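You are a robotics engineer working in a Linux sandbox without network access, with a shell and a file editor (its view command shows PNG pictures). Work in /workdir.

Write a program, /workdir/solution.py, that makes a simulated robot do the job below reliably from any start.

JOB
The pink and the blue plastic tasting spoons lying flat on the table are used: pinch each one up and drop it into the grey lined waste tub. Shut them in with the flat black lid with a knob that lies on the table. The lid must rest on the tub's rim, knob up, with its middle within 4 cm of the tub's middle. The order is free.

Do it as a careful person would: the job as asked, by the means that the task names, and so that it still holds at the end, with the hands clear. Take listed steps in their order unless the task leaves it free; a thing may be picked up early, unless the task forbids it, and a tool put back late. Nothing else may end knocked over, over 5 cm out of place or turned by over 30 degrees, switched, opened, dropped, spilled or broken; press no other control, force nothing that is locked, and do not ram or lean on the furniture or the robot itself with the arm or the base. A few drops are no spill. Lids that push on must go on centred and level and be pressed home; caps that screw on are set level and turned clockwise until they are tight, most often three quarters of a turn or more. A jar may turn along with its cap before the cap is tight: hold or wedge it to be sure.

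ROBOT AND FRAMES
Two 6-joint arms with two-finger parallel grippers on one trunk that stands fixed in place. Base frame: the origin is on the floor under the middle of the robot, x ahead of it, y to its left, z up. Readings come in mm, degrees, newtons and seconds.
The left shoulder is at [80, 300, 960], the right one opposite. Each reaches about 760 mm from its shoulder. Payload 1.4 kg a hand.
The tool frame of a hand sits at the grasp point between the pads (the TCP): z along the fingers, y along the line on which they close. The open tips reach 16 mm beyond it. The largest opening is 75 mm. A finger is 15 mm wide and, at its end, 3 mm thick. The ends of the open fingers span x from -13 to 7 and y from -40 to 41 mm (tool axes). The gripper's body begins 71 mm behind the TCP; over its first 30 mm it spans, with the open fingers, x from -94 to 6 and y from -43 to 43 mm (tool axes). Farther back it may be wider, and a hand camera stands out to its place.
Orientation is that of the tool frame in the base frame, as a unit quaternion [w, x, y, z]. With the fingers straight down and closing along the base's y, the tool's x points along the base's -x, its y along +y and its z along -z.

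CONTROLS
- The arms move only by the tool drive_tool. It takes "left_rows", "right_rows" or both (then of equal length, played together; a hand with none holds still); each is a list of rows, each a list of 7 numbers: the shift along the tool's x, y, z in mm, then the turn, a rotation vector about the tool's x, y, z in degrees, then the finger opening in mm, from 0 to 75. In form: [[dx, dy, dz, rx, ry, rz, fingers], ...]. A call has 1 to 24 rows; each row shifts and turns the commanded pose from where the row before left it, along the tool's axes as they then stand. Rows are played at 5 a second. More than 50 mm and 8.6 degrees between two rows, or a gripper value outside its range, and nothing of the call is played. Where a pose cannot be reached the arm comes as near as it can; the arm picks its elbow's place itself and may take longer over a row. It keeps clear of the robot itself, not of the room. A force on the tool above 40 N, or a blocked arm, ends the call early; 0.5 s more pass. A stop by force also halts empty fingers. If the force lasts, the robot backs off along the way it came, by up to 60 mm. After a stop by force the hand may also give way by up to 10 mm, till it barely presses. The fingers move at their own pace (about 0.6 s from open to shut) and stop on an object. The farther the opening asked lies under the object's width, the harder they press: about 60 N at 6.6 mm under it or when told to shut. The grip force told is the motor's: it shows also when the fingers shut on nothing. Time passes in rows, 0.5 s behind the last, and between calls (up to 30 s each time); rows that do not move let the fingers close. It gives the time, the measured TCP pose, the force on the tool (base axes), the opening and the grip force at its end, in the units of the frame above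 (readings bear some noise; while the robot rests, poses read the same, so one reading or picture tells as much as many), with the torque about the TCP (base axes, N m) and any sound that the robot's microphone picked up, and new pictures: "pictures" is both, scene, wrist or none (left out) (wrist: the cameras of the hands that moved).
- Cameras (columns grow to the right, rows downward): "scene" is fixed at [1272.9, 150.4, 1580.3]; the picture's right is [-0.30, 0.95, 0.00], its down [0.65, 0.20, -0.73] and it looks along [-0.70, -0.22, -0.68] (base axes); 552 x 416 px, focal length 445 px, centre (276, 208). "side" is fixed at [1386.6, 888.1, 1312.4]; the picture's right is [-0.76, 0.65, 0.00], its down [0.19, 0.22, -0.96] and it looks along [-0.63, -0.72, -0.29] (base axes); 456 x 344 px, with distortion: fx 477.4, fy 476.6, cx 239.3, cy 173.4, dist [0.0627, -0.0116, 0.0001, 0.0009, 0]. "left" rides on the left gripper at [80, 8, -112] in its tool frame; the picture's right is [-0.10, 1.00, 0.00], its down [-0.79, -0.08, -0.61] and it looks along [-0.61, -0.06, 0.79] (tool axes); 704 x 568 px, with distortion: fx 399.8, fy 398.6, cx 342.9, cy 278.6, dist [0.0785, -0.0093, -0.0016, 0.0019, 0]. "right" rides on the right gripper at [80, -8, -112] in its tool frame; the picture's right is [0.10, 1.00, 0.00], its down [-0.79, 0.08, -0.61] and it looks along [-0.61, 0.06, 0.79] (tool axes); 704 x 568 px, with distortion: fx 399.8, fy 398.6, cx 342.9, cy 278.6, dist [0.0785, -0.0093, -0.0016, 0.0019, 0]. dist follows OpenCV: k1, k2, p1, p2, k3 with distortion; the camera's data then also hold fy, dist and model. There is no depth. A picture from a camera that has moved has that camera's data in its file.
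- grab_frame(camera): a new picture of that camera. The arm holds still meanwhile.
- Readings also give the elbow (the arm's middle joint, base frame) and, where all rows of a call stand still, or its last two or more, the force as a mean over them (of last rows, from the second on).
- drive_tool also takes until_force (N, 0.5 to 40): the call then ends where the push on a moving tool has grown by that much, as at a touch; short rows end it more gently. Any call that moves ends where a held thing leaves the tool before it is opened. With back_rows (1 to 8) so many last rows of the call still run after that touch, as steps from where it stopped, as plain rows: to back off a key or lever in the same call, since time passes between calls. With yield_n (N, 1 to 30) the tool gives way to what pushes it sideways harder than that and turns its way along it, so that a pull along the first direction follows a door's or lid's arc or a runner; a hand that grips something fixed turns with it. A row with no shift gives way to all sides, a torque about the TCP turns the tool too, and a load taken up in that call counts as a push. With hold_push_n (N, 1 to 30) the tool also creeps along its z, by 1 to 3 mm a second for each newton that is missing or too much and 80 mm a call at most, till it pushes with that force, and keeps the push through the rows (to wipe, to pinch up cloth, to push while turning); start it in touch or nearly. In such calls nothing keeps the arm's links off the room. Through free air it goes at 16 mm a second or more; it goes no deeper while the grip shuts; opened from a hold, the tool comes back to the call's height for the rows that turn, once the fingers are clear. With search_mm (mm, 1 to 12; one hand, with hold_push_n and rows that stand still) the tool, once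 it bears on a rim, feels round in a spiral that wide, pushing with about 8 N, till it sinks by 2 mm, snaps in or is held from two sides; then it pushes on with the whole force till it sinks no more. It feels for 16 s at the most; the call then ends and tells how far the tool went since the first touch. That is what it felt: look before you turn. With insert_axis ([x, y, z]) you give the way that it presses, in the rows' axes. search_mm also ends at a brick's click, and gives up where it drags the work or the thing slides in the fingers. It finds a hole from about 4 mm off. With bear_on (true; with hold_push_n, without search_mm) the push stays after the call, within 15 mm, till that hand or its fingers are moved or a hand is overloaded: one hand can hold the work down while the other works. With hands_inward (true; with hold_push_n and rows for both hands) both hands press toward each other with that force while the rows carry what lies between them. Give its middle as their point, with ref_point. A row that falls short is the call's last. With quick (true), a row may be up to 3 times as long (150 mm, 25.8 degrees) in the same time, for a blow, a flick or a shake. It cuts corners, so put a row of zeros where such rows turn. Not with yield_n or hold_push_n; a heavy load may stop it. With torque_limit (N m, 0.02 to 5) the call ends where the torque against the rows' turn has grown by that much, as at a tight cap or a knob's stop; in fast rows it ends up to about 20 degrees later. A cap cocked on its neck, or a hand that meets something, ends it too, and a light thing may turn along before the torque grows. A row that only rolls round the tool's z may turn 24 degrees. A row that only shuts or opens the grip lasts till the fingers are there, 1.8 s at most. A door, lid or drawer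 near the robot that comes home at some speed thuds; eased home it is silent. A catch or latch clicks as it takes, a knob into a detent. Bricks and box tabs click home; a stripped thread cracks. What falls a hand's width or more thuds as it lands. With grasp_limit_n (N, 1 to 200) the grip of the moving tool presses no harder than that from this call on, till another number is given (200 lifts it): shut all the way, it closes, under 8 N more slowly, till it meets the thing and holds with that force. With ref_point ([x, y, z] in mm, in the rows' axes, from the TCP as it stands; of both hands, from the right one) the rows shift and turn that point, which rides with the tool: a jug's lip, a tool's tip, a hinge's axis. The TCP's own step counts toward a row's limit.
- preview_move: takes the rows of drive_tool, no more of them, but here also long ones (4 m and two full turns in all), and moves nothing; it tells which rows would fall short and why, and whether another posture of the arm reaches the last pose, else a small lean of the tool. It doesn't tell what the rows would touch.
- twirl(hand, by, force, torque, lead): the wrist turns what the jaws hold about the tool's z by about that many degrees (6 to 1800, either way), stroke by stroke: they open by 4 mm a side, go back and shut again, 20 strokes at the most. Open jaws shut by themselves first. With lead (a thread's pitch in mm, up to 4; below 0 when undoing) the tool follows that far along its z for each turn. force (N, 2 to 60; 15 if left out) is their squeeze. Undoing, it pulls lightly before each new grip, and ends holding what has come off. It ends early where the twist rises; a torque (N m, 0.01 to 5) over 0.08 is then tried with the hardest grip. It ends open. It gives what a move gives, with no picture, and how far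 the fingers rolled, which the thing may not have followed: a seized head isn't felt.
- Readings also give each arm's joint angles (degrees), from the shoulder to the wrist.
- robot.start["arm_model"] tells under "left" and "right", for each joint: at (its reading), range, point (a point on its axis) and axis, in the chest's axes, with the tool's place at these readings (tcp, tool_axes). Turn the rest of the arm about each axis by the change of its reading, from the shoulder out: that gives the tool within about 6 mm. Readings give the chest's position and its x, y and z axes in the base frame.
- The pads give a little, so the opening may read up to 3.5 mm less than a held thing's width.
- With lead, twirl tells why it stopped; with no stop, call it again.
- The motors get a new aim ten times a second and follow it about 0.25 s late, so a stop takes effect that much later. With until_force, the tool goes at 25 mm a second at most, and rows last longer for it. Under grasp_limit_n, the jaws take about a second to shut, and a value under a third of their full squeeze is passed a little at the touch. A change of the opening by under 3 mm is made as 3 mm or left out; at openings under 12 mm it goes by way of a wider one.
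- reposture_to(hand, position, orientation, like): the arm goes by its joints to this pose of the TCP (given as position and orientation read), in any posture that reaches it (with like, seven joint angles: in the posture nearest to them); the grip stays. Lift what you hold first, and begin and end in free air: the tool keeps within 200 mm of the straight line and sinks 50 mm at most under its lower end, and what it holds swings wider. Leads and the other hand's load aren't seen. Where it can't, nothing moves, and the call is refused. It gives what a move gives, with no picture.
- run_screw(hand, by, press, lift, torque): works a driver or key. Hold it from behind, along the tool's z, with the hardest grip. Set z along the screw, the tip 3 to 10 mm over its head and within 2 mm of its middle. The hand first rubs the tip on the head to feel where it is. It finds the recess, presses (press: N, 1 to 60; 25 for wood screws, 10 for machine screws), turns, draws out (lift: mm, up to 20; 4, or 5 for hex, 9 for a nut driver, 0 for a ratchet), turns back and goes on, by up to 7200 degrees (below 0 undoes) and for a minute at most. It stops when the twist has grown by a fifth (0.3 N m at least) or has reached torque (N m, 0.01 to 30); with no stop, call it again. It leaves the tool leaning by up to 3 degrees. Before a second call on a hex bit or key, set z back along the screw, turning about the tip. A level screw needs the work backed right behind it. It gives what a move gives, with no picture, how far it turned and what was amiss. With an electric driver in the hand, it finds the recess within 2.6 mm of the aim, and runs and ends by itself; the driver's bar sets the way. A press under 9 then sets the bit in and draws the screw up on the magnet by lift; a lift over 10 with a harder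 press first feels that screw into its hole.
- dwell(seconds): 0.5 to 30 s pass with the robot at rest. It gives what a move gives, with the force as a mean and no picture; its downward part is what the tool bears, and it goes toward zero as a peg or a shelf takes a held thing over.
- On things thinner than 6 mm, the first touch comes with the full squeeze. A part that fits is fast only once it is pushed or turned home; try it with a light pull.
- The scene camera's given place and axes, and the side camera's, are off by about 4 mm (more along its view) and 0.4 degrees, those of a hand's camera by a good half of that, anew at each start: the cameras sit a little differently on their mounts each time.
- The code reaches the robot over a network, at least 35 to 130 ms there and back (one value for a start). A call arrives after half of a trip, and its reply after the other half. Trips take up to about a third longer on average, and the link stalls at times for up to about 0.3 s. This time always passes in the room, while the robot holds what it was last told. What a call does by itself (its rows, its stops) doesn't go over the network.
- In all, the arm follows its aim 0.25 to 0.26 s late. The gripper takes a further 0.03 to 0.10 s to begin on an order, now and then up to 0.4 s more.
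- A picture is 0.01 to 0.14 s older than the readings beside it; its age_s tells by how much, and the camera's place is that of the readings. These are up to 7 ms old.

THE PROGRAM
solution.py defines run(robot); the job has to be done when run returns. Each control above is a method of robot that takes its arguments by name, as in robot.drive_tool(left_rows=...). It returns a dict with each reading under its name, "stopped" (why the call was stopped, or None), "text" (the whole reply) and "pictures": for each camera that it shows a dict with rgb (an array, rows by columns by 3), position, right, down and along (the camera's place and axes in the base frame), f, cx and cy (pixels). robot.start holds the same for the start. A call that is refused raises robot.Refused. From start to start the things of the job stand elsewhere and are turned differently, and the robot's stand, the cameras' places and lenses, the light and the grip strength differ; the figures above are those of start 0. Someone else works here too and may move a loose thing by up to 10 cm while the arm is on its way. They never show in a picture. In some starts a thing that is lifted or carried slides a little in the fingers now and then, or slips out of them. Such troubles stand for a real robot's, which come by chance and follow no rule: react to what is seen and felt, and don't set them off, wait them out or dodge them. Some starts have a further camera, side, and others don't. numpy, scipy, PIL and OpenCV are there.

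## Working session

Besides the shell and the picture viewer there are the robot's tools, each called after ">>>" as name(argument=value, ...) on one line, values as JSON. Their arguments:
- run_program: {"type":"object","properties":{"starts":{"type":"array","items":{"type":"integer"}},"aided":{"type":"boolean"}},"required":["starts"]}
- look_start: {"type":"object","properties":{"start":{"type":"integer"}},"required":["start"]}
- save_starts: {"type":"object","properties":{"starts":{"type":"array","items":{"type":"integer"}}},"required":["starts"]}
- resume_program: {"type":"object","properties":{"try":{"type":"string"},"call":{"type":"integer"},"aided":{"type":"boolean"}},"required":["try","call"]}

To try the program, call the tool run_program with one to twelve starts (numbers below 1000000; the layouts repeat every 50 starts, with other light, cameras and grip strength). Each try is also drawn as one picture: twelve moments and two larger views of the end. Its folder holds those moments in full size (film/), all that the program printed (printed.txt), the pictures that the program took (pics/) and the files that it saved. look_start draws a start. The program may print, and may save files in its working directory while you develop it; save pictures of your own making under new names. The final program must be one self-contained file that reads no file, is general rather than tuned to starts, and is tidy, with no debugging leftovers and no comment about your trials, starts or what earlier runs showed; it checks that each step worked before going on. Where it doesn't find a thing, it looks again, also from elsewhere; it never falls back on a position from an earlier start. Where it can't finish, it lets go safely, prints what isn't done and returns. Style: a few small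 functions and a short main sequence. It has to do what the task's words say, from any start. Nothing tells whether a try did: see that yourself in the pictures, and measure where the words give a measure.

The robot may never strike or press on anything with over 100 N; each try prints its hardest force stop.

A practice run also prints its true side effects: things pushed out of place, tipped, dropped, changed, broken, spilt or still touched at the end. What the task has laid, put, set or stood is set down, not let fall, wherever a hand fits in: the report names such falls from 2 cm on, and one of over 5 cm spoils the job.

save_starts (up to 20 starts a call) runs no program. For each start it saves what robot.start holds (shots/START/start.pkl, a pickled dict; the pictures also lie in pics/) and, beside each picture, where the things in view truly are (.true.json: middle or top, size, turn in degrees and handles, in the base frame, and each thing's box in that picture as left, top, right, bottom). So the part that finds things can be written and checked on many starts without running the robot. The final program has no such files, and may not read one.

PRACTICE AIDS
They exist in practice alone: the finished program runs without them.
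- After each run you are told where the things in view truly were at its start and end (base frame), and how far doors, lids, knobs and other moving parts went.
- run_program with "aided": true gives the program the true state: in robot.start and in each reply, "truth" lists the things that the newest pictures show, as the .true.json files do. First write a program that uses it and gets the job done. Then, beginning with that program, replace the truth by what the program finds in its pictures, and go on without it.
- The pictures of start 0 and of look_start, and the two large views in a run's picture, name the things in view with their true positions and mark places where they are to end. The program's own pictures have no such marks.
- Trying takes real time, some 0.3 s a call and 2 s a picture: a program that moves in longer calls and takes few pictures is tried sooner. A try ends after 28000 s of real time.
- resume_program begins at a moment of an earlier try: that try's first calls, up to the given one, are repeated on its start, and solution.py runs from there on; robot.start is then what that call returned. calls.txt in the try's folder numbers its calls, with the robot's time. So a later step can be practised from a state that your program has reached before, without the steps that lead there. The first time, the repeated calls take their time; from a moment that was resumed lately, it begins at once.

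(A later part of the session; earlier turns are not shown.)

>>> run_program(starts=[27,55,6,1,8,16], aided=true)

```text
start 27: the program ran to its end; ended at 280 s after 177 calls; force stops 0; side effects: none; picture: runs/020_start27/film.png
truly, at the start (base frame, mm): tasting spoon middle [246.0, 70.0, 752.0], turned -63.0 degrees; lined waste tub middle [553.0, 65.0, 810.0], turned 45.0 degrees; tasting spoon middle [385.0, 181.0, 752.0], turned 140.0 degrees; chocolate hopper lid middle [683.0, -247.0, 774.0], turned 112.0 degrees; blue striped paper cup middle [258.0, 385.0, 786.0], turned 105.0 degrees; tasting spoon middle [327.0, 532.0, 752.0], turned -40.0 degrees; pink striped paper cup middle [187.0, 456.0, 786.0], turned 55.0 degrees; small white ice cream cup middle [682.0, 449.0, 804.0], turned -100.0 degrees; paper cup middle [117.0, 527.0, 786.0], turned 5.0 degrees; green striped paper cup middle [194.0, 605.0, 786.0], turned -155.0 degrees
truly, at the end (base frame, mm): tasting spoon middle [527.0, 7.0, 756.0], turned 20.0 degrees; lined waste tub middle [553.0, 65.0, 810.0], turned 45.0 degrees; tasting spoon middle [549.0, 52.0, 756.0], turned 155.0 degrees; chocolate hopper lid middle [554.0, 69.0, 884.0], turned 139.0 degrees; tasting spoon middle [327.0, 532.0, 752.0], turned -40.0 degrees; green striped paper cup middle [194.0, 605.0, 786.0], turned -155.0 degrees; pink striped paper cup middle [187.0, 456.0, 786.0], turned 55.0 degrees; blue striped paper cup middle [258.0, 385.0, 786.0], turned 105.0 degrees; paper cup middle [117.0, 527.0, 786.0], turned 5.0 degrees; paper cup middle [127.0, 679.0, 786.0], turned 155.0 degrees; serving tray middle [286.0, 781.0, 758.0], turned -43.0 degrees; paper cup middle [49.0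, 601.0, 786.0], turned -45.0 degrees; small white ice cream cup middle [682.0, 449.0, 804.0], turned -100.0 degrees; sponge middle [410.0, 948.0, 766.0]
Trouble: the pink spoon is not where it was seen
Pinch pink left [-10.   0.   0.   4.] 6.4
Pinch blue left [-10. 180.   0.   4.] 7.0
Carry right 1 [-90.  -0.  40.] 0
Knob right 31.7 [1.4 0.2 2.4] 0.84
Slip at [ 662.  -257.1  958.9]
Trouble: the lid is not in the right hand
Carry right 1 [-90.  -0.  40.] 0
Knob right 31.9 [0.8 0.9 2.7] 0.83
Done: both spoons are in the tub and the lid is on it.
calls 178

start 55: the program ran to its end; ended at 241 s after 154 calls; force stops 0; side effects: none; picture: runs/020_start55/film.png
truly, at the start (base frame, mm): tasting spoon middle [403.0, 147.0, 752.0], turned 150.0 degrees; lined waste tub middle [497.0, 10.0, 810.0], turned 45.0 degrees; tasting spoon middle [493.0, 239.0, 752.0], turned 77.0 degrees; chocolate hopper lid middle [680.0, -245.0, 774.0], turned 122.0 degrees; blue striped paper cup middle [293.0, 350.0, 786.0], turned 105.0 degrees; tasting spoon middle [362.0, 496.0, 752.0], turned -40.0 degrees; pink striped paper cup middle [223.0, 421.0, 786.0], turned 55.0 degrees; paper cup middle [152.0, 491.0, 786.0], turned 5.0 degrees; green striped paper cup middle [230.0, 569.0, 786.0], turned -155.0 degrees; small white ice cream cup middle [718.0, 414.0, 804.0], turned -100.0 degrees; paper cup middle [85.0, 566.0, 786.0], turned -45.0 degrees; paper cup middle [163.0, 643.0, 786.0], turned 155.0 degrees
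truly, at the end (base frame, mm): tasting spoon middle [501.0, 1.0, 756.0], turned 166.0 degrees; lined waste tub middle [496.0, 11.0, 810.0], turned 45.0 degrees; tasting spoon middle [483.0, 19.0, 759.0], turned 116.0 degrees; chocolate hopper lid middle [492.0, 29.0, 884.0], turned 135.0 degrees; green striped paper cup middle [230.0, 569.0, 786.0], turned -155.0 degrees; tasting spoon middle [362.0, 496.0, 752.0], turned -40.0 degrees; pink striped paper cup middle [223.0, 421.0, 786.0], turned 55.0 degrees; paper cup middle [163.0, 643.0, 786.0], turned 155.0 degrees; paper cup middle [152.0, 491.0, 786.0], turned 5.0 degrees; blue striped paper cup middle [293.0, 350.0, 786.0], turned 105.0 degrees; serving tray middle [322.0, 746.0, 758.0], turned -43.0 degrees; paper cup middle [85.0, 566.0, 786.0], turned -45.0 degrees
Pinch pink left [  6. 180.   0.  36.] 5.6
Pinch blue left [-10.   0.   0.  -8.] 6.6
Carry right 1 [-90.  -0.  36.] 0
Knob right 31.6 [0.1 0.9 1.8] 0.83
Slip at [ 585.8 -136.9  954.8]
Trouble: the lid is not in the right hand
Carry right 0 [-90.  -0.  28.] 0
Knob right 31.8 [3.4 0.  1.3] 0.79
Done: both spoons are in the tub and the lid is on it.
calls 155

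start 6: the program ran to its end; ended at 265 s after 165 calls; force stops 0; side effects: none; picture: runs/020_start6/film.png
truly, at the start (base frame, mm): tasting spoon middle [284.0, -5.0, 752.0], turned -71.0 degrees; lined waste tub middle [485.0, 76.0, 810.0], turned 45.0 degrees; tasting spoon middle [428.0, 248.0, 752.0], turned -35.0 degrees; chocolate hopper lid middle [620.0, -269.0, 774.0], turned -137.0 degrees; blue striped paper cup middle [293.0, 350.0, 786.0], turned 105.0 degrees; tasting spoon middle [362.0, 496.0, 752.0], turned -40.0 degrees; pink striped paper cup middle [223.0, 421.0, 786.0], turned 55.0 degrees; paper cup middle [152.0, 491.0, 786.0], turned 5.0 degrees; green striped paper cup middle [230.0, 569.0, 786.0], turned -155.0 degrees; small white ice cream cup middle [718.0, 414.0, 804.0], turned -100.0 degrees; paper cup middle [85.0, 566.0, 786.0], turned -45.0 degrees; paper cup middle [163.0, 643.0, 786.0], turned 155.0 degrees
truly, at the end (base frame, mm): tasting spoon middle [505.0, 82.0, 768.0], turned -123.0 degrees; lined waste tub middle [484.0, 76.0, 810.0], turned 45.0 degrees; tasting spoon middle [495.0, 37.0, 756.0], turned 33.0 degrees; chocolate hopper lid middle [493.0, 81.0, 884.0], turned -45.0 degrees; green striped paper cup middle [230.0, 569.0, 786.0], turned -155.0 degrees; tasting spoon middle [362.0, 496.0, 752.0], turned -40.0 degrees; pink striped paper cup middle [223.0, 421.0, 786.0], turned 55.0 degrees; paper cup middle [163.0, 643.0, 786.0], turned 155.0 degrees; paper cup middle [152.0, 491.0, 786.0], turned 5.0 degrees; blue striped paper cup middle [293.0, 350.0, 786.0], turned 105.0 degrees; serving tray middle [322.0, 746.0, 758.0], turned -43.0 degrees; paper cup middle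 [85.0, 566.0, 786.0], turned -45.0 degrees; sponge middle [445.0, 912.0, 766.0]
Pinch pink right [-10. 180.   0.  -8.] 6.6
Pinch blue left [-42.  -7.   0.   0.] 7.8
Carry right 1 [90.  0. 36.] 0
Trouble: the lid has been moved
Carry right 3 [90.  0. 28.] 0
Knob right 31.6 [ 0.9 -0.7  2.8] 0.77
Slip at [499.8  25.5 954.3]
Trouble: the lid is not in the right hand
Carry right 3 [90.  0. 36.] 0
Knob right 31.6 [-1.5 -2.1  2.4] 0.75
Done: both spoons are in the tub and the lid is on it.
calls 166

start 1: the program ran to its end; ended at 266 s after 173 calls; force stops 0; side effects: none; picture: runs/020_start1/film.png
truly, at the start (base frame, mm): tasting spoon middle [387.0, 193.0, 752.0], turned -111.0 degrees; lined waste tub middle [467.0, 2.0, 810.0], turned 0.0 degrees; tasting spoon middle [535.0, 318.0, 752.0], turned -54.0 degrees; chocolate hopper lid middle [473.0, -259.0, 774.0], turned 67.0 degrees; sundae bowl middle [440.0, -570.0, 773.0], turned -90.0 degrees; blue striped paper cup middle [655.0, 440.0, 786.0], turned 60.0 degrees; data lead plug middle [728.0, -265.0, 753.0], turned -165.0 degrees; pink striped paper cup middle [655.0, 540.0, 786.0], turned 10.0 degrees; data lead plug middle [756.0, -452.0, 753.0], turned -140.0 degrees; kitchen scale tare button middle [614.0, -645.0, 769.0], slid to -0.0 (shut 0.0, open 2.0); sundae bowl middle [440.0, -705.0, 773.0], turned -90.0 degrees; kitchen scale middle [700.0, -590.0, 759.0], turned -90.0 degrees
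truly, at the end (base frame, mm): tasting spoon middle [503.0, -41.0, 756.0], turned -174.0 degrees; lined waste tub middle [467.0, 2.0, 810.0], turned 0.0 degrees; tasting spoon middle [467.0, -23.0, 761.0], turned -7.0 degrees; chocolate hopper lid middle [472.0, 0.0, 884.0], turned 91.0 degrees; sundae bowl middle [440.0, -570.0, 773.0], turned -90.0 degrees; sundae bowl middle [440.0, -705.0, 773.0], turned -90.0 degrees; kitchen scale tare button middle [614.0, -645.0, 769.0], slid to -0.0 (shut 0.0, open 2.0); pink striped paper cup middle [655.0, 540.0, 786.0], turned 10.0 degrees; measuring jug middle [470.0, -910.0, 822.0], turned -70.0 degrees; blue striped paper cup middle [655.0, 440.0, 786.0], turned 60.0 degrees; dial middle [630.0, -770.0, 798.0], turned to 0.0 degrees (shut 0.0, open 355.0); kitchen timer middle [630.0, -770.0, 767.0], turned -90.0 degrees; kitchen scale middle [700.0, -590.0, 759.0], turned -90.0 degrees
truly, parts that move: kitchen scale tare button slides from 0 (shut) to 2 (open) mm: -0 at the start, -0 to -0 on the way, -0 at the end; dial turns from 0 (shut) to 355 (open) degrees: 0 at the start, 0 to 0 on the way, 0 at the end
Pinch pink left [-10. 180.   0.  -4.] 6.9
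Slip at [428.9 120.4 969.1]
Trouble: the pink spoon is not in the left hand
Pinch pink left [-26. 173.  -3. -12.] 7.8
Pinch blue left [-10.   0.   0.   4.] 6.3
Slip at [449.3 200.2 964.9]
Trouble: the blue spoon is not in the left hand
Pinch blue left [ 6. 14. -3.  0.] 5.4
Carry right 0 [-90.  -0.  20.] 0
Knob right 31.8 [0.8 1.6 8.9] 0.63
Done: both spoons are in the tub and the lid is on it.
calls 174

start 8: the program ran to its end; ended at 333 s after 209 calls; force stops 0; side effects: none; picture: runs/020_start8/film.png
truly, at the start (base frame, mm): tasting spoon middle [236.0, 210.0, 752.0], turned -59.0 degrees; lined waste tub middle [492.0, -16.0, 810.0], turned 45.0 degrees; tasting spoon middle [398.0, 339.0, 752.0], turned 5.0 degrees; chocolate hopper lid middle [704.0, -262.0, 774.0], turned 106.0 degrees; blue striped paper cup middle [258.0, 385.0, 786.0], turned 105.0 degrees; tasting spoon middle [327.0, 532.0, 752.0], turned -40.0 degrees; pink striped paper cup middle [187.0, 456.0, 786.0], turned 55.0 degrees; small white ice cream cup middle [682.0, 449.0, 804.0], turned -100.0 degrees; paper cup middle [117.0, 527.0, 786.0], turned 5.0 degrees
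truly, at the end (base frame, mm): tasting spoon middle [478.0, -57.0, 756.0], turned -11.0 degrees; lined waste tub middle [492.0, -16.0, 810.0], turned 45.0 degrees; tasting spoon middle [486.0, -63.0, 760.0], turned 68.0 degrees; chocolate hopper lid middle [499.0, -13.0, 884.0], turned 140.0 degrees; tasting spoon middle [327.0, 532.0, 752.0], turned -40.0 degrees; green striped paper cup middle [194.0, 605.0, 786.0], turned -155.0 degrees; pink striped paper cup middle [187.0, 456.0, 786.0], turned 55.0 degrees; blue striped paper cup middle [258.0, 385.0, 786.0], turned 105.0 degrees; paper cup middle [117.0, 527.0, 786.0], turned 5.0 degrees; paper cup middle [127.0, 679.0, 786.0], turned 155.0 degrees; serving tray middle [286.0, 781.0, 758.0], turned -43.0 degrees; paper cup middle [49.0, 601.0, 786.0], turned -45.0 degrees; small white ice cream cup middle [682.0, 449.0, 804.0], turned -100.0 degrees
truly, parts that move: kitchen scale tare button slides from 0 (shut) to 2 (open) mm: -0 at the start, -0 to -0 on the way, -0 at the end
Trouble: the pink spoon is not where it was seen
Pinch pink left [  6.   7.  -3. -24.] 5.0
Slip at [311.5 128.2 964.8]
Trouble: the pink spoon is not in the left hand
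Pinch pink left [-10.  -7.   0.  16.] 6.5
Pinch blue left [-10.   0.   0.   4.] 6.5
Slip at [459.3 166.7 967.3]
Trouble: the blue spoon is not in the left hand
Pinch blue left [ 6. 14. -3.  0.] 5.5
Carry right 1 [-90.  -0.  40.] 0
Knob right 31.8 [ 1.9  0.7 -0.1] 0.82
Done: both spoons are in the tub and the lid is on it.
calls 210

start 16: the program ran to its end; ended at 245 s after 161 calls; force stops 0; side effects: none; picture: runs/020_start16/film.png
truly, at the start (base frame, mm): tasting spoon middle [310.0, 239.0, 752.0], turned 94.0 degrees; lined waste tub middle [562.0, -17.0, 810.0], turned 45.0 degrees; tasting spoon middle [425.0, 338.0, 752.0], turned 103.0 degrees; chocolate hopper lid middle [694.0, -250.0, 774.0], turned -75.0 degrees; blue striped paper cup middle [258.0, 385.0, 786.0], turned 105.0 degrees; tasting spoon middle [327.0, 532.0, 752.0], turned -40.0 degrees; pink striped paper cup middle [187.0, 456.0, 786.0], turned 55.0 degrees; small white ice cream cup middle [682.0, 449.0, 804.0], turned -100.0 degrees; paper cup middle [117.0, 527.0, 786.0], turned 5.0 degrees; green striped paper cup middle [194.0, 605.0, 786.0], turned -155.0 degrees
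truly, at the end (base frame, mm): tasting spoon middle [600.0, -29.0, 756.0], turned -163.0 degrees; lined waste tub middle [561.0, -15.0, 810.0], turned 45.0 degrees; tasting spoon middle [543.0, -32.0, 761.0], turned -18.0 degrees; chocolate hopper lid middle [560.0, -18.0, 884.0], turned -45.0 degrees; tasting spoon middle [327.0, 532.0, 752.0], turned -40.0 degrees; green striped paper cup middle [194.0, 605.0, 786.0], turned -155.0 degrees; pink striped paper cup middle [187.0, 456.0, 786.0], turned 55.0 degrees; blue striped paper cup middle [258.0, 385.0, 786.0], turned 105.0 degrees; paper cup middle [117.0, 527.0, 786.0], turned 5.0 degrees; paper cup middle [127.0, 679.0, 786.0], turned 155.0 degrees; serving tray middle [286.0, 781.0, 758.0], turned -43.0 degrees; paper cup middle [49.0, 601.0, 786.0], turned -45.0 degrees; small white ice cream cup middle [682.0, 449.0, 804.0], turned -100.0 degrees
Pinch pink left [-10. 180.   0.   4.] 6.5
Pinch blue left [-10.   0.   0.   4.] 6.5
Carry right 1 [90.  0. 40.] 0
Knob right 31.6 [ 1.3 -1.3  2.3] 0.86
Slip at [602.2 -80.1 953.8]
Trouble: the lid is not in the right hand
Drag [18.  2.] [  10.4  -74.4   34.3 -305.     0.     8. ] [  0. -40.]
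Trouble: the lid has been moved
Carry right 2 [90.  0. 36.] 0
Knob right 31.6 [1.7 0.3 3.7] 0.86
Done: both spoons are in the tub and the lid is on it.
calls 162
```

```bash
cd /workdir && cat mk.sh && wc -l src/*.py && cat src/1_head.py src/2_arm.py
```

```text
cd /workdir
if [ "$1" = final ]; then cat src/*.py | grep -v '# DEBUG' > solution.py; else cat src/*.py dbg.py > solution.py; fi
python3 -m py_compile solution.py && wc -l solution.py
  139 src/1_head.py
  140 src/2_arm.py
  289 src/3_see.py
  115 src/4_plan.py
  228 src/5_steps.py
  911 total
"""Drop the pink and the blue spoon into the waste tub and set the lid on it.

Lengths are in mm and angles in degrees. A place (of a thing) or a pose (of a hand) is
(x, y, z, yaw, bank, lean): turned about z, then about its own x, then about its own -y.
A hand with all three angles at zero points straight down and closes along the base's y.
"""
from contextlib import suppress
from copy import copy

import cv2
import numpy as np
from scipy import ndimage
from scipy.optimize import least_squares
from scipy.spatial import ConvexHull, cKDTree
from scipy.spatial.transform import Rotation


class Trouble(Exception):
    """A step did not work."""


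def check(condition, complaint):
    if not condition:
        raise Trouble(complaint)


# ---------------------------------------------------------------- geometry

LEVEL = np.array([1, 1, 0, 0, 0, 0])


def turn(axes, angles):
    return Rotation.from_euler(axes, angles, degrees=True).as_matrix()


def grid(*axes):
    return np.stack(np.meshgrid(*axes, indexing="ij"), -1).reshape(-1, len(axes)).astype(float)


def wrap(angle, period=360):
    return (angle + period / 2) % period - period / 2


def ring(a, b, z, squareness=2.0, count=32):
    """Points round an ellipse, or with more squareness round a rounded rectangle."""
    angle = np.linspace(0, 2 * np.pi, count, endpoint=False)
    rays = np.c_[np.cos(angle), np.sin(angle)]
    return np.c_[rays / np.linalg.norm(rays, squareness, axis=1, keepdims=True) * [a, b], np.full(count, z)]


def axes_of(place):
    return turn("ZXY", place[..., 3:] * [1, 1, -1])


def placed(points, place):
    """A thing's own points in the base frame, for one place or many."""
    return np.asarray(points) @ np.swapaxes(axes_of(place), -1, -2) + place[..., None, :3]


def own(points, place):
    """Points of the base frame in a thing's own axes."""
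    return (points - place[..., None, :3]) @ axes_of(place)


def tool_axes(pose):
    return axes_of(pose) * [-1, 1, -1]


def as_pose(position, axes):
    angles = Rotation.from_matrix(axes * [-1, 1, -1]).as_euler("ZXY", degrees=True)
    return np.concatenate([position, angles * [1, 1, -1]], -1)


def gripping(place, grip):
    """The hand's pose for a grip that is given in the axes of a thing at that place."""
    axes = axes_of(place)
    return as_pose(place[..., :3] + (axes @ grip[..., :3, None])[..., 0], axes @ tool_axes(grip))


def shifted(pose, tool=(0, 0, 0), up=0):
    moved = np.array(pose, float)
    moved[..., :3] += tool_axes(moved) @ np.asarray(tool, float)
    moved[..., 2] += up
    return moved


def at_height(pose, height):
    return shifted(pose, up=height - pose[..., 2])


def around(place, distance):
    steps = np.linspace(-distance, distance, 11)
    return place + grid(steps, steps, [0], [-12, 0, 12], [0], [0])


def apart(a, b):
    return np.linalg.norm(a[..., :2] - b[..., :2], axis=-1)


# ---------------------------------------------------------------- shapes

TABLE = 750.0
RIM = 109.0
CARRY_LEVEL = TABLE + RIM + 50
TUB = np.vstack([ring(107, 62, 0, 4.6), ring(122, 78, 50, 4.6), ring(127, 83, 103, 4.6)])
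CUP = np.vstack([ring(r, r, z) for r, z in ((28, 20), (32, 45), (36, 71))])
SLAB = grid([-96, 96], [-144, 144], [1, 18])
KNOB = np.vstack([ring(16.2, 30, 19, 8), ring(16.2, 30, 42, 8), ring(13, 27, 47.5, 8)]) + [-14, 10, 0]
KNOB_MIDDLE = np.array([-14, 10, 33])
KNOB_WIDTHS = np.array([32, 60])
BOWL = np.vstack([ring(16.5, 12.1, 4.7), ring(9, 7, 1)]) + [36.1, 0, 0]
HANDLE = np.vstack([grid([-54], [-4.55, 4.55], [0.5, 2.5]), grid([22], [-2.65, 2.65], [1, 2.85])])
MIDLINE = grid(range(-50, 51, 5), [0], [2])
COLOURS = ("pink", "blue")

SIDES = {"left": 1, "right": -1}
UPPER_ARM, FOREARM, WRIST_LINK, ELBOW_KINK = 264.0, 252.3, 74.0, 13.76
JOINT_MIN = np.array([-110, -60, 24, -84, -84, -114])
JOINT_MAX = np.array([110, 114, 170, 84, 84, 114])
SHOULDER_PLATE = grid([110, 135, 160], np.arange(-430, 431, 10), [800, 830, 860])
TRAVEL_HEIGHT = 960

# In the tool's axes; the balls (x, y, z, radius) fill the hand, camera first.
WRIST = np.array([-44.1, 0, -166.3])
TIP = np.array([3.0, 0, 16])
BACK = np.array([0, 0, -32.0])
HAND_BALLS = np.vstack([
    [[86, 0, -120, 20], [50, 0, -118, 10], [15, 0, -116, 10], [-44, 0, -115, 32], [-44, 0, -170, 45]],
    grid([-8, -44, -80], [-32, 0, 32], [-72], [18]), grid([-8], [-28, 28], [-40], [15]), grid([-3], [-23, 23], [-15], [9])])


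def gap(lids, tub):
    """The level distance from the tub's rim to a lid at each of these places."""
    return (abs(own(placed(ring(130, 84, 0, 4.6, 64), tub), lids * [1, 1, 1, 1, 0, 0])) - SLAB.max(0))[..., :2].max(2).min(1)


def askew(lid, tub):
    return abs(wrap(lid[..., 3] - tub[3] - 90, 180))

# ---------------------------------------------------------------- arms

class Arm:
    """One arm. Its joints are soft, so each move is reckoned from the measured pose."""

    def __init__(self, robot, name):
        self.robot, self.name, self.reply = robot, name, robot.start
        self.opening, self.holding, self.taken_at = 75, None, None
        self.base = np.array([60.0, 300 * SIDES[name], 960])

    @property
    def pose(self):
        axes = Rotation.from_quat(np.roll(self.reply[self.name + "_orientation"], -1)).as_matrix()
        return as_pose(self.reply[self.name + "_position"], axes)

    @property
    def width(self):
        return self.reply[self.name + "_gripper_width"]

    @property
    def push(self):
        return self.reply[self.name + "_ft_force"][2]

    def slack(self, poses, pull=0):
        """Degrees left to the nearest joint limit, with the hand drawn toward the shoulder by pull."""
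        axes = tool_axes(poses)
        wrist = poses[:, :3] + axes @ WRIST - self.base
        swing = np.degrees(np.arctan2(wrist[:, 1], wrist[:, 0]))
        pitch, side, roll = Rotation.from_matrix(turn("Z", -swing) @ axes).as_euler("YXZ", degrees=True).T
        out = np.hypot(wrist[:, 0], wrist[:, 1]) - 20 - pull
        span = wrist[:, 2] + 1j * out - WRIST_LINK * np.exp(1j * np.radians(pitch))
        bend = np.arccos(np.clip((abs(span) ** 2 - UPPER_ARM ** 2 - FOREARM ** 2) / (2 * UPPER_ARM * FOREARM), -1, 1))
        shoulder = np.angle(span / (UPPER_ARM + FOREARM * np.exp(1j * bend)), deg=True)
        elbow = np.degrees(bend) + ELBOW_KINK
        joints = np.stack(np.broadcast_arrays(swing, shoulder, elbow, pitch % 360 - shoulder - elbow, side, roll), -1)
        return np.minimum(joints - JOINT_MIN, JOINT_MAX - joints).min(-1)

    def within_reach(self, poses, slack=1):
        """The poses, drawn in or pushed out on their level as far as needed."""
        flat, pulls = poses.reshape(-1, 6), np.r_[np.arange(0, 17, 0.5) ** 2, -10, -25, -50]
        pull = pulls[np.argmax(np.minimum(self.slack(flat, pulls[:, None]), slack), 0)]
        outward = (shifted(flat, WRIST) - np.r_[self.base, 0, 0, 0]) * LEVEL
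        return (flat - outward * (pull / np.linalg.norm(outward, axis=1))[:, None]).reshape(poses.shape)

    def arc(self, start, goal, shares):
        """Poses on the way round the shoulder, at these shares of it."""
        path = start + np.multiply.outer(shares, goal - start)
        first, last = ((pose[..., :2] - self.base[:2]) @ [1, 1j] for pose in (start, goal))
        flat = first * np.exp(np.multiply.outer(shares, np.log(last / first)))
        path[..., :2] = self.base[:2] + np.stack([flat.real, flat.imag], -1)
        return path

    def drive(self, rows):
        rows = [[*map(float, row), float(self.opening)] for row in rows]
        self.reply = self.robot.drive_tool(**{self.name + "_rows": rows})
        if self.holding and self.width < 2:
            lost, self.holding = self.holding, None
            raise Trouble(f"the {lost} is not in the {self.name} hand")

    def grip(self, opening, thing=None):
        self.opening, self.holding, self.taken_at = opening, thing, self.pose
        self.drive(np.zeros((3, 6)))

    def head_for(self, goal, step=30, start=None):
        """One smooth stroke toward the goal, with rows of about step mm."""
        start = self.pose if start is None else start
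        way = goal - start
        count = int(max(np.linalg.norm(way[:3]), 6 * np.linalg.norm(way[3:])) / step) + 3
        eased = np.sin(np.linspace(0, np.pi / 2, count + 1)[1:]) ** 2
        path = np.vstack([start, self.within_reach(self.arc(start, goal, eased))])
        axes = Rotation.from_matrix(tool_axes(path))
        back = axes[:-1].inv()
        shifts, turns = back.apply(np.diff(path[:, :3], axis=0)), (back * axes[1:]).as_rotvec(degrees=True)
        parts = np.maximum(np.linalg.norm(shifts, axis=1) / 48, np.linalg.norm(turns, axis=1) / 8).astype(int) + 1
        self.drive(np.repeat(np.c_[shifts, turns] / parts[:, None], parts, 0)[:24])

    def move(self, goal, step=30, near=8):
        """Go as near to the goal as the arm reaches."""
        aim = self.within_reach(goal, 1 if near < 8 else 8)
        miss, stalls = np.inf, 0
        while True:
            before, miss = miss, max(abs(aim - self.pose)[:3].max(), 1.5 * abs(wrap(aim - self.pose))[3:].max())
            stalls += miss > before - 3
            landed = self.push > 6 and self.pose[2] > aim[2]
            if miss < (20 if landed else near) or stalls > 2:
                break
            self.head_for(aim, step)
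        check(miss < 20, f"the {self.name} arm did not get to its goal")

    def touch_down(self, drop):
        """Sink by about drop, and on until the hand bears on something and sinks no more."""
        self.head_for(shifted(self.pose, up=-drop), 6)
        stalls = 0
        for _ in range(50):
            height = self.pose[2]
            self.head_for(shifted(self.pose, up=-5), 3)
            stalls = stalls + 1 if height - self.pose[2] < 1.5 else 0
            if stalls and self.push > 8 - 1.5 * stalls:
                return
        raise Trouble(f"the {self.name} hand met nothing on its way down")

    def lift_off(self):
        """Take off the push, straight upward, until the hand begins to rise."""
        height = self.pose[2]
        for _ in range(12):
            if self.pose[2] < height + 3:
                self.head_for(shifted(self.pose, up=7))

    def back_off(self):
        self.lift_off()
        self.move(shifted(self.pose, BACK, 20), 10, near=15)

    def rise(self):
        if self.pose[2] < TRAVEL_HEIGHT - 15:
            self.move(at_height(self.pose, TRAVEL_HEIGHT), near=15)

    def go_over(self, goal):
        self.rise()
        self.move(at_height(goal, max(goal[2], TRAVEL_HEIGHT)), near=12)

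    def swing_to(self, bearing, reach, height, lean):
        """Hold the hand out from the shoulder; the bearing counts outward."""
        yaw = bearing * SIDES[self.name]
        self.go_over(np.r_[self.base[:2] + reach * turn("Z", yaw)[:2, 0], height, yaw, 0, lean])

    def let_go(self):
        """Set down whatever is held, right here."""
        if self.holding:
            self.touch_down(5)
            self.grip(min(75, self.width + 40))

    def park(self):
        """Put back whatever is held, and get out of the cameras' way."""
        if self.holding and apart(self.pose, self.taken_at) > 70:
            self.go_over(self.taken_at)
        self.let_go()
        if self.pose[2] < TRAVEL_HEIGHT - 30:
            self.back_off()
        self.swing_to(46, 360, TRAVEL_HEIGHT, 10)
```

```bash
cd /workdir && cat src/3_see.py
```

```text
# ---------------------------------------------------------------- seeing

DIRECTIONS = ring(1, 1, 0, count=36)[:, :2].T
SAME_PLACE = 40


def blur(image, sigma):
    return cv2.GaussianBlur(image, (0, 0), sigma)


def sample(image, pixels, outside=0.0):
    """The image's values at pixels of shape (rows, columns, 2)."""
    return cv2.remap(image, pixels.astype(np.float32), None, cv2.INTER_LINEAR, borderValue=(outside,) * 4)


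class View:
    """A picture with its camera's data; colours are scaled so that the table reads 1."""

    def __init__(self, robot, camera):
        picture = robot.grab_frame(camera=camera)["pictures"][camera]
        self.eye = np.array(picture["position"], float)
        self.axes = np.array([picture["right"], picture["down"], picture["along"]], float)
        self.focal = np.array([picture["f"], picture.get("fy", picture["f"])])
        self.centre = np.array([picture["cx"], picture["cy"]]) - 0.5
        self.lens = np.array(picture.get("dist", np.zeros(5)), float)
        self.fixed = camera not in SIDES
        rgb = picture["rgb"].astype(np.float32) + 1
        table = sample(rgb, self.project(grid(range(100, 900, 8), range(-600, 600, 8), [TABLE])[None]), np.nan)[0]
        low, high = np.nanpercentile(table[:, 1], [60, 85])
        self.rgb = rgb / np.median(table[(table[:, 1] >= low) & (table[:, 1] <= high)], 0)
        self.open = np.ones(rgb.shape[:2], np.float32)

    def project(self, points):
        local = (points - self.eye) @ self.axes.T
        x, y = np.moveaxis(local[..., :2] / np.maximum(local[..., 2:], 1), -1, 0).clip(-2, 2)
        k1, k2, p1, p2, _ = self.lens
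        r = x * x + y * y
        gain = 1 + k1 * r + k2 * r * r + 2 * p1 * y + 2 * p2 * x
        return np.stack([x * gain + p2 * r, y * gain + p1 * r], -1) * self.focal + self.centre

    def on_level(self, pixels, level):
        rays = np.c_[(pixels - self.centre) / self.focal, np.ones(len(pixels))] @ self.axes
        return self.eye + rays * (level - self.eye[2]) / np.minimum(rays[:, 2:], -0.05)

    def strain(self, places, level):
        """How far places are tilted and off their level, in units of this camera's usual error."""
        normals = axes_of(places)[..., 2]
        rise = self.eye[2] - level - np.sum((self.eye - places[..., :3]) * normals, -1)
        return np.stack([rise / 9, normals[..., 0] / 0.055, normals[..., 1] / 0.055], -1) * (50 if self.fixed else 1)

    def doubt(self, places, expected):
        """What speaks against places, given where the thing was expected."""
        off = (own(self.eye, places) - own(self.eye, expected))[:, 0, :2] / 12
        return 0.008 * np.sum(np.c_[self.strain(places, expected[2]), off, (places[:, 3] - expected[3]) / 3.5] ** 2, 1)

    def silhouette(self, points):
        hull = cv2.convexHull(self.project(points).round().astype(np.int32))
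        return cv2.fillConvexPoly(np.zeros_like(self.open), hull, 1)

    def ignore(self, points):
        """Leave out what the convex body round these points hides."""
        self.open *= 1 - cv2.dilate(self.silhouette(points), np.ones((9, 9)))

    def ignore_arm(self, arm):
        finger = np.vstack([grid([-8, 8], [-2, 5], [18]), grid([-50, 8], [-2, 28], [-56])]) + [0, arm.width / 2, 0]
        body = np.vstack([grid([-94, 8], [-65, 65], [-54, -85]), grid([-130, -10], [-45, 45], [-270])])
        for part in (finger, finger * [1, -1, 1], body):
            self.ignore(placed(part * [-1, 1, -1], arm.pose))
        if self.fixed:
            for joint in (arm.base, shifted(arm.pose, WRIST - [0, 0, WRIST_LINK])[:3]):
                self.ignore(np.vstack([end + grid(*[[-45, 45]] * 3) for end in (joint, arm.reply[arm.name + "_elbow"])]))

    def changes(self, earlier):
        """This view without what an earlier one of the same camera showed alike."""
        view = copy(self)
        if earlier and np.allclose(self.eye, earlier.eye, atol=1):
            change = blur(abs(blur(np.log((self.rgb + 0.1) / (earlier.rgb + 0.1)), 1)).max(2), 1)
            view.open = self.open * ndimage.binary_dilation((change > 0.12) | (earlier.open == 0), iterations=2)
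        return view

    def slopes(self, image, sigma):
        """The image's gradient, scaled so that a step of 1 reads about 1."""
        field = np.dstack(np.gradient(image)[::-1]) * self.open[..., None]
        return blur(field, sigma) * 2.5 * float(np.hypot(sigma, 1))

    def edge_fit(self, slopes, bodies, count, rate=np.positive):
        """Mean fall of an image across the outline of each convex body (bodies, points, 3)."""
        rays = bodies - self.eye
        flat = rays[..., :2] * [1, -1] / np.maximum(-rays[..., 2:], 1)
        hull = np.take_along_axis(bodies, np.argmax(flat @ DIRECTIONS, 1)[..., None], 1)
        outline = self.project(np.linspace(hull, np.roll(hull, -1, 1), count, False, axis=2)).reshape(len(hull), -1, 2)
        outline = outline.clip(-5, np.add(self.open.shape[::-1], 5))
        steps = np.roll(outline, -1, 1) - outline
        lengths = np.linalg.norm(steps, axis=2) + 1e-6
        across = sample(slopes, outline + steps / 2)
        fall = (across[..., 1] * steps[..., 0] - across[..., 0] * steps[..., 1]) / lengths
        return np.average(rate(fall), 1, lengths)


def look(arm, camera):
    view = View(arm.robot, camera)
    view.ignore_arm(arm)
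    return view


def search(score, places, spread, sigma, rounds=10):
    """The best-scoring place and its score, by random steps that shrink along with the blur."""
    random = np.random.default_rng(0)
    for scale in np.geomspace(1, 0.06, rounds):
        batches = np.array_split(places, len(places) // 2000 + 1)
        scores = np.concatenate([score(batch, max(0.8, sigma * scale)) for batch in batches])
        best = places[np.argsort(-scores)[:int(30 * scale) + 8]]
        a, b, c = random.choice(best, (3, 500))
        jitter = random.normal(size=a.shape) * random.random((len(a), 1)) * spread * 2 * scale
        places = np.vstack([best, a + (b - c) * random.random((len(a), 1)) ** 3 + jitter])
    return best[0], scores.max()


def tub_score(view):
    """The liner is more violet than table and floor; cream and glints say nothing."""
    r, g, b = np.moveaxis(blur(view.rgb, 0.7), -1, 0)
    violet = np.clip((b - g - 0.1 * (r - g)) / (g + 0.15) / 0.05, 0, 1) - 0.5
    violet *= 1 - np.clip(np.maximum((g - b - 0.02) / 0.03, (g - 1.1) / 0.1), 0, 1)
    return lambda places, sigma: view.edge_fit(view.slopes(violet, max(sigma, 2)), placed(TUB, places), 3)


def find_tub(view, last=None):
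    """The tub's place. The place where it was last seen stands unless another fits clearly better."""
    score = tub_score(view)
    places = grid(range(280, 780, 30), range(-300, 330, 30), [TABLE], range(0, 180, 20), [0], [0])
    tub, fit = search(score, places, [15, 15, 0, 10, 0, 0], 7)
    print("tub", tub, round(fit, 2), None if last is None else score(last[None], 0).round(2).tolist())  # DEBUG
    if last is None:
        return tub if fit > 0.3 else None
    return tub if fit - score(last[None], 0)[0] > (0.1 if fit > 0.48 else 0.33) else last


def lid_score(view):
    """The lid is darker than what lies round it, unless a lamp shines in it, and it is plain but for the knob."""
    grey = view.rgb.mean(2)
    dark, shade = -np.log(grey.clip(0, 0.8) + 0.15), np.log(grey + 0.1)
    detail = np.tanh(blur(abs(blur(shade, 0.7) - blur(shade, 1.5)), 1.5) / 0.05)
    middle, plain = grid([-12, 0, 12], [-25, 0, 25], [20, 45]), np.vstack([ring(55, 80, 18, 4, 16), ring(75, 118, 18, 6, 24)])

    def score(places, sigma):
        fit = view.edge_fit(view.slopes(dark, sigma), placed(SLAB, places), 6, lambda fall: np.tanh(np.maximum(1.5 * fall, -0.6 * fall)))
        fit += 0.25 * sample(detail, view.project(placed(middle, places))).mean(1)
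        return fit - 0.5 * sample(detail * view.open, view.project(placed(plain, places))).mean(1)

    return score


def fit_lid(view, places, possible=lambda places: True):
    """The outline gives the lid's place; the knob sits off its middle and tells which way round it lies."""
    outline = lid_score(view)
    lid, score = search(lambda lids, sigma: outline(lids, sigma) * possible(lids), places, [12, 12, 0, 6, 0, 0], 5)
    both = lid + np.outer([0, 180], np.eye(6)[3])
    shade = np.log(view.rgb[..., 1] + 0.1)
    block = grid(range(-27, 0, 4), range(-17, 38, 9), range(19, 50, 5))
    detail = sample(abs(blur(shade, 0.7) - blur(shade, 2.5)), view.project(placed(block, both)))
    print("lid", both[np.argmax(detail.mean(1))], round(score, 2), 100 * detail.mean(1))  # DEBUG
    return both[np.argmax(detail.mean(1))], score


def find_lid(view, tub):
    """The lid's place on the table or on the tub."""
    on_table = grid(range(300, 920, 25), range(-520, 400, 25), [TABLE], range(0, 180, 12), [0], [0])
    on_tub = grid(range(-108, 109, 18), range(-108, 109, 18), [RIM], range(0, 180, 10), [0], [0]) + tub
    fits = [fit_lid(view, on_table, lambda lids: gap(lids, tub) > -35),
            fit_lid(view, on_tub, lambda lids: (abs(own(lids[:, :3], tub)) < [135, 90, np.inf]).all(1))]
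    lid, score = max(fits, key=lambda fit: fit[1])
    return lid if score > 0.3 else None


def lid_stays(view, lid):
    """False if another place nearby fits the lid clearly better."""
    best, score = fit_lid(view, around(lid, 110))
    print("still", lid_score(view)(lid[None], 1) * 100)  # DEBUG
    return apart(best, lid) < 25 or score < max(0.3, lid_score(view)(lid[None], 1)[0] + 0.15)


def sight_lid(view, lid):
    """The lid's place as the hand's camera has it. From low down the lid shines, but it stays smooth."""
    grey = blur(view.rgb.mean(2), 1)
    rough = cv2.morphologyEx(abs(grey - cv2.medianBlur(grey, 5)), cv2.MORPH_CLOSE, np.ones((11, 11)))
    slab = np.clip((0.8 - view.rgb[..., 1]) / 1.3, 0, 0.5) - np.tanh(rough / 0.02)

    def score(places, sigma):
        return view.edge_fit(view.slopes(slab, sigma + 1), placed(SLAB, places), 20) - view.doubt(places, lid)

    spread = np.array([15, 15, 8, 3, 3, 3])
    return search(score, np.random.default_rng(0).normal(lid, spread, (4000, 6)), spread / 3, 12, 15)[0]


def sight_knob(view, lid):
    """The lid's place as set right by the knob, and the fit. The knob's near face is black; its top edge glints."""
    shade = np.log(blur(view.rgb.mean(2), 1) + 0.05)
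    black = -cv2.morphologyEx(shade, cv2.MORPH_OPEN, np.ones((9, 9)))
    glint = np.tanh(blur((shade + black - 0.08).clip(0), 3) / 0.1)
    toward = (own(view.eye, lid)[0] - KNOB_MIDDLE)[:2]
    nearness = (KNOB[:, :2] * np.sign(toward))[:, np.argmax(abs(toward))]
    face = KNOB[nearness > nearness.max() - 6]
    edge = face[face[:, 2] > 45] - [0, 0, 1]

    def score(places, sigma):
        slopes = view.slopes(black, sigma)
        fit = 0.7 * view.edge_fit(slopes, placed(face, places), 4, lambda fall: np.tanh(2 * fall))
        fit += 0.3 * view.edge_fit(slopes, placed(KNOB, places), 4, lambda fall: np.tanh(5 * abs(fall)))
        return fit + 0.4 * sample(glint, view.project(placed(edge, places))).mean(1) - view.doubt(places, lid)

    across, ray = np.linspace(-18, 18, 25), placed(face, lid).mean(0) - view.eye
    shifts = grid(across, across, np.linspace(-0.2, 0.2, 11)) @ np.vstack([view.axes[:2], ray])
    return search(score, lid + np.c_[shifts, 0 * shifts], [1, 1, 1, 0, 0, 0], 3)


def tint(view, colour):
    """Above 1 where the picture has the spoon's colour."""
    r, g, b = np.moveaxis(blur(view.rgb, 0.6), -1, 0)
    excess = np.minimum(r - g, 6 * (b - g) + 0.1) / 0.14 if colour == "pink" else np.minimum(b - r, 3 * (b - g)) / 0.18
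    return excess / (np.maximum(r, b) + 0.3)


def patches(view, colour):
    strength = tint(view, colour)
    labels, _ = ndimage.label(ndimage.binary_dilation(strength > 0.6, iterations=2))
    found = [labels == label for label in np.flatnonzero(np.bincount(labels[strength > 1]) > 12)]
    return [ndimage.binary_fill_holes(patch & (strength > 0.55 * np.median(strength[patch & (strength > 1)]))) for patch in found]


def fit_spoon(view, patch):
    """The spoon that best follows the free outline of a patch: its match (0 to 1), the share in view, and its place."""
    free = cv2.erode(view.open, np.ones((5, 5)), borderValue=0) > 0
    outline = np.argwhere(patch & ~ndimage.binary_erosion(patch) & free)[:, ::-1]
    points = view.on_level(np.argwhere(patch)[:, ::-1], TABLE)
    axis = np.linalg.eigh(np.cov(points.T))[1][:, -1]

    def errors(place):
        sides = [ConvexHull(view.project(placed(part, place)), qhull_options="QJ").equations for part in (BOWL, HANDLE)]
        off = np.min([(outline @ side[:, :2].T + side[:, 2]).max(1) for side in sides], 0) - 0.6
        return np.r_[np.arcsinh(off) * np.sqrt(60 / (len(outline) + 1)), view.strain(place, TABLE)]

    def rated(place):
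        model = view.silhouette(placed(BOWL, place)) + view.silhouette(placed(HANDLE, place)) > 0
        match = np.sum(model & patch & free) / (np.sum((model | patch) & free) + 1)
        share = sample(view.open, view.project(placed(MIDLINE, place))[None]).mean()
        return match - 0.006 * np.sum(view.strain(place, TABLE) ** 2), share, place

    along = (points - points.mean(0)) @ axis
    starts = [np.r_[points.mean(0) + shift * axis, np.degrees(np.arctan2(axis[1], axis[0])) + flip, 0, 0]
              for shift in (along.min() + 52, along.max() - 52) for flip in (0, 180)]
    return max((rated(least_squares(errors, start, max_nfev=25).x) for start in starts), key=lambda fit: fit[0])


def find_spoon(view, colour, expected=np.full(6, np.inf)):
    """That spoon's place on the table. Only where it is expected will a part of it do."""
    fits = [fit_spoon(view, patch) for patch in patches(view, colour)]
    fits = [(match, place) for match, share, place in fits
            if share > (0.3 if apart(place, expected) < SAME_PLACE else 0.9) and np.hypot(*place[:2]) < 950]
    match, spoon = max(fits, key=lambda fit: fit[0], default=(0, None))
    print("spoon", colour, round(match, 2), spoon)  # DEBUG
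    return spoon if match > 0.73 else None


def shows_in_tub(view, colour, tub):
    inside = view.silhouette(placed(TUB[64:] * [0.9, 0.85, 1], tub)) * view.silhouette(placed(TUB[:64], tub))
    return np.sum(tint(view, colour) * inside > 1) > 12


def find_table_edge(view, lid, tub):
    """A place on the table's near edge whose x points onto the table, which is grooved while the floor is smooth."""
    view.ignore(placed(SLAB, lid))
    view.ignore(placed(TUB, tub))
    grey = view.rgb.mean(2).clip(0.45, 1.1)
    rough = cv2.medianBlur(blur(abs(blur(grey, 0.7) - blur(grey, 2)), 2.5), 5)
    points = grid(range(150, 1000, 12), range(-700, 400, 12), [TABLE])
    votes = sample(np.tanh(rough / 0.007 - 3) * view.open, view.project(points[None]))[0]
    edges = grid(range(0, 600, 10), [0], [TABLE], range(-60, 61, 3), [0], [0])
    return max(edges, key=lambda edge: votes[own(points, edge)[:, 0] > 0].sum())


def find_cups(view, tub):
    """The places of the paper cups, which show by their coloured bands."""
    view.ignore(placed(TUB * 1.15, tub))
    found = [patch for colour in COLOURS for patch in patches(view, colour) if view.open[patch].all()]
    bands = [patch for patch in found if np.prod(fit_spoon(view, patch)[:2]) < 0.5]
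    spots = [view.on_level(np.argwhere(band)[:, ::-1], TABLE + 25).mean(0) for band in bands]
    return [np.array([x, y, TABLE, 0, 0, 0]) for x, y, _ in spots if np.hypot(x, y) < 950] or None
```

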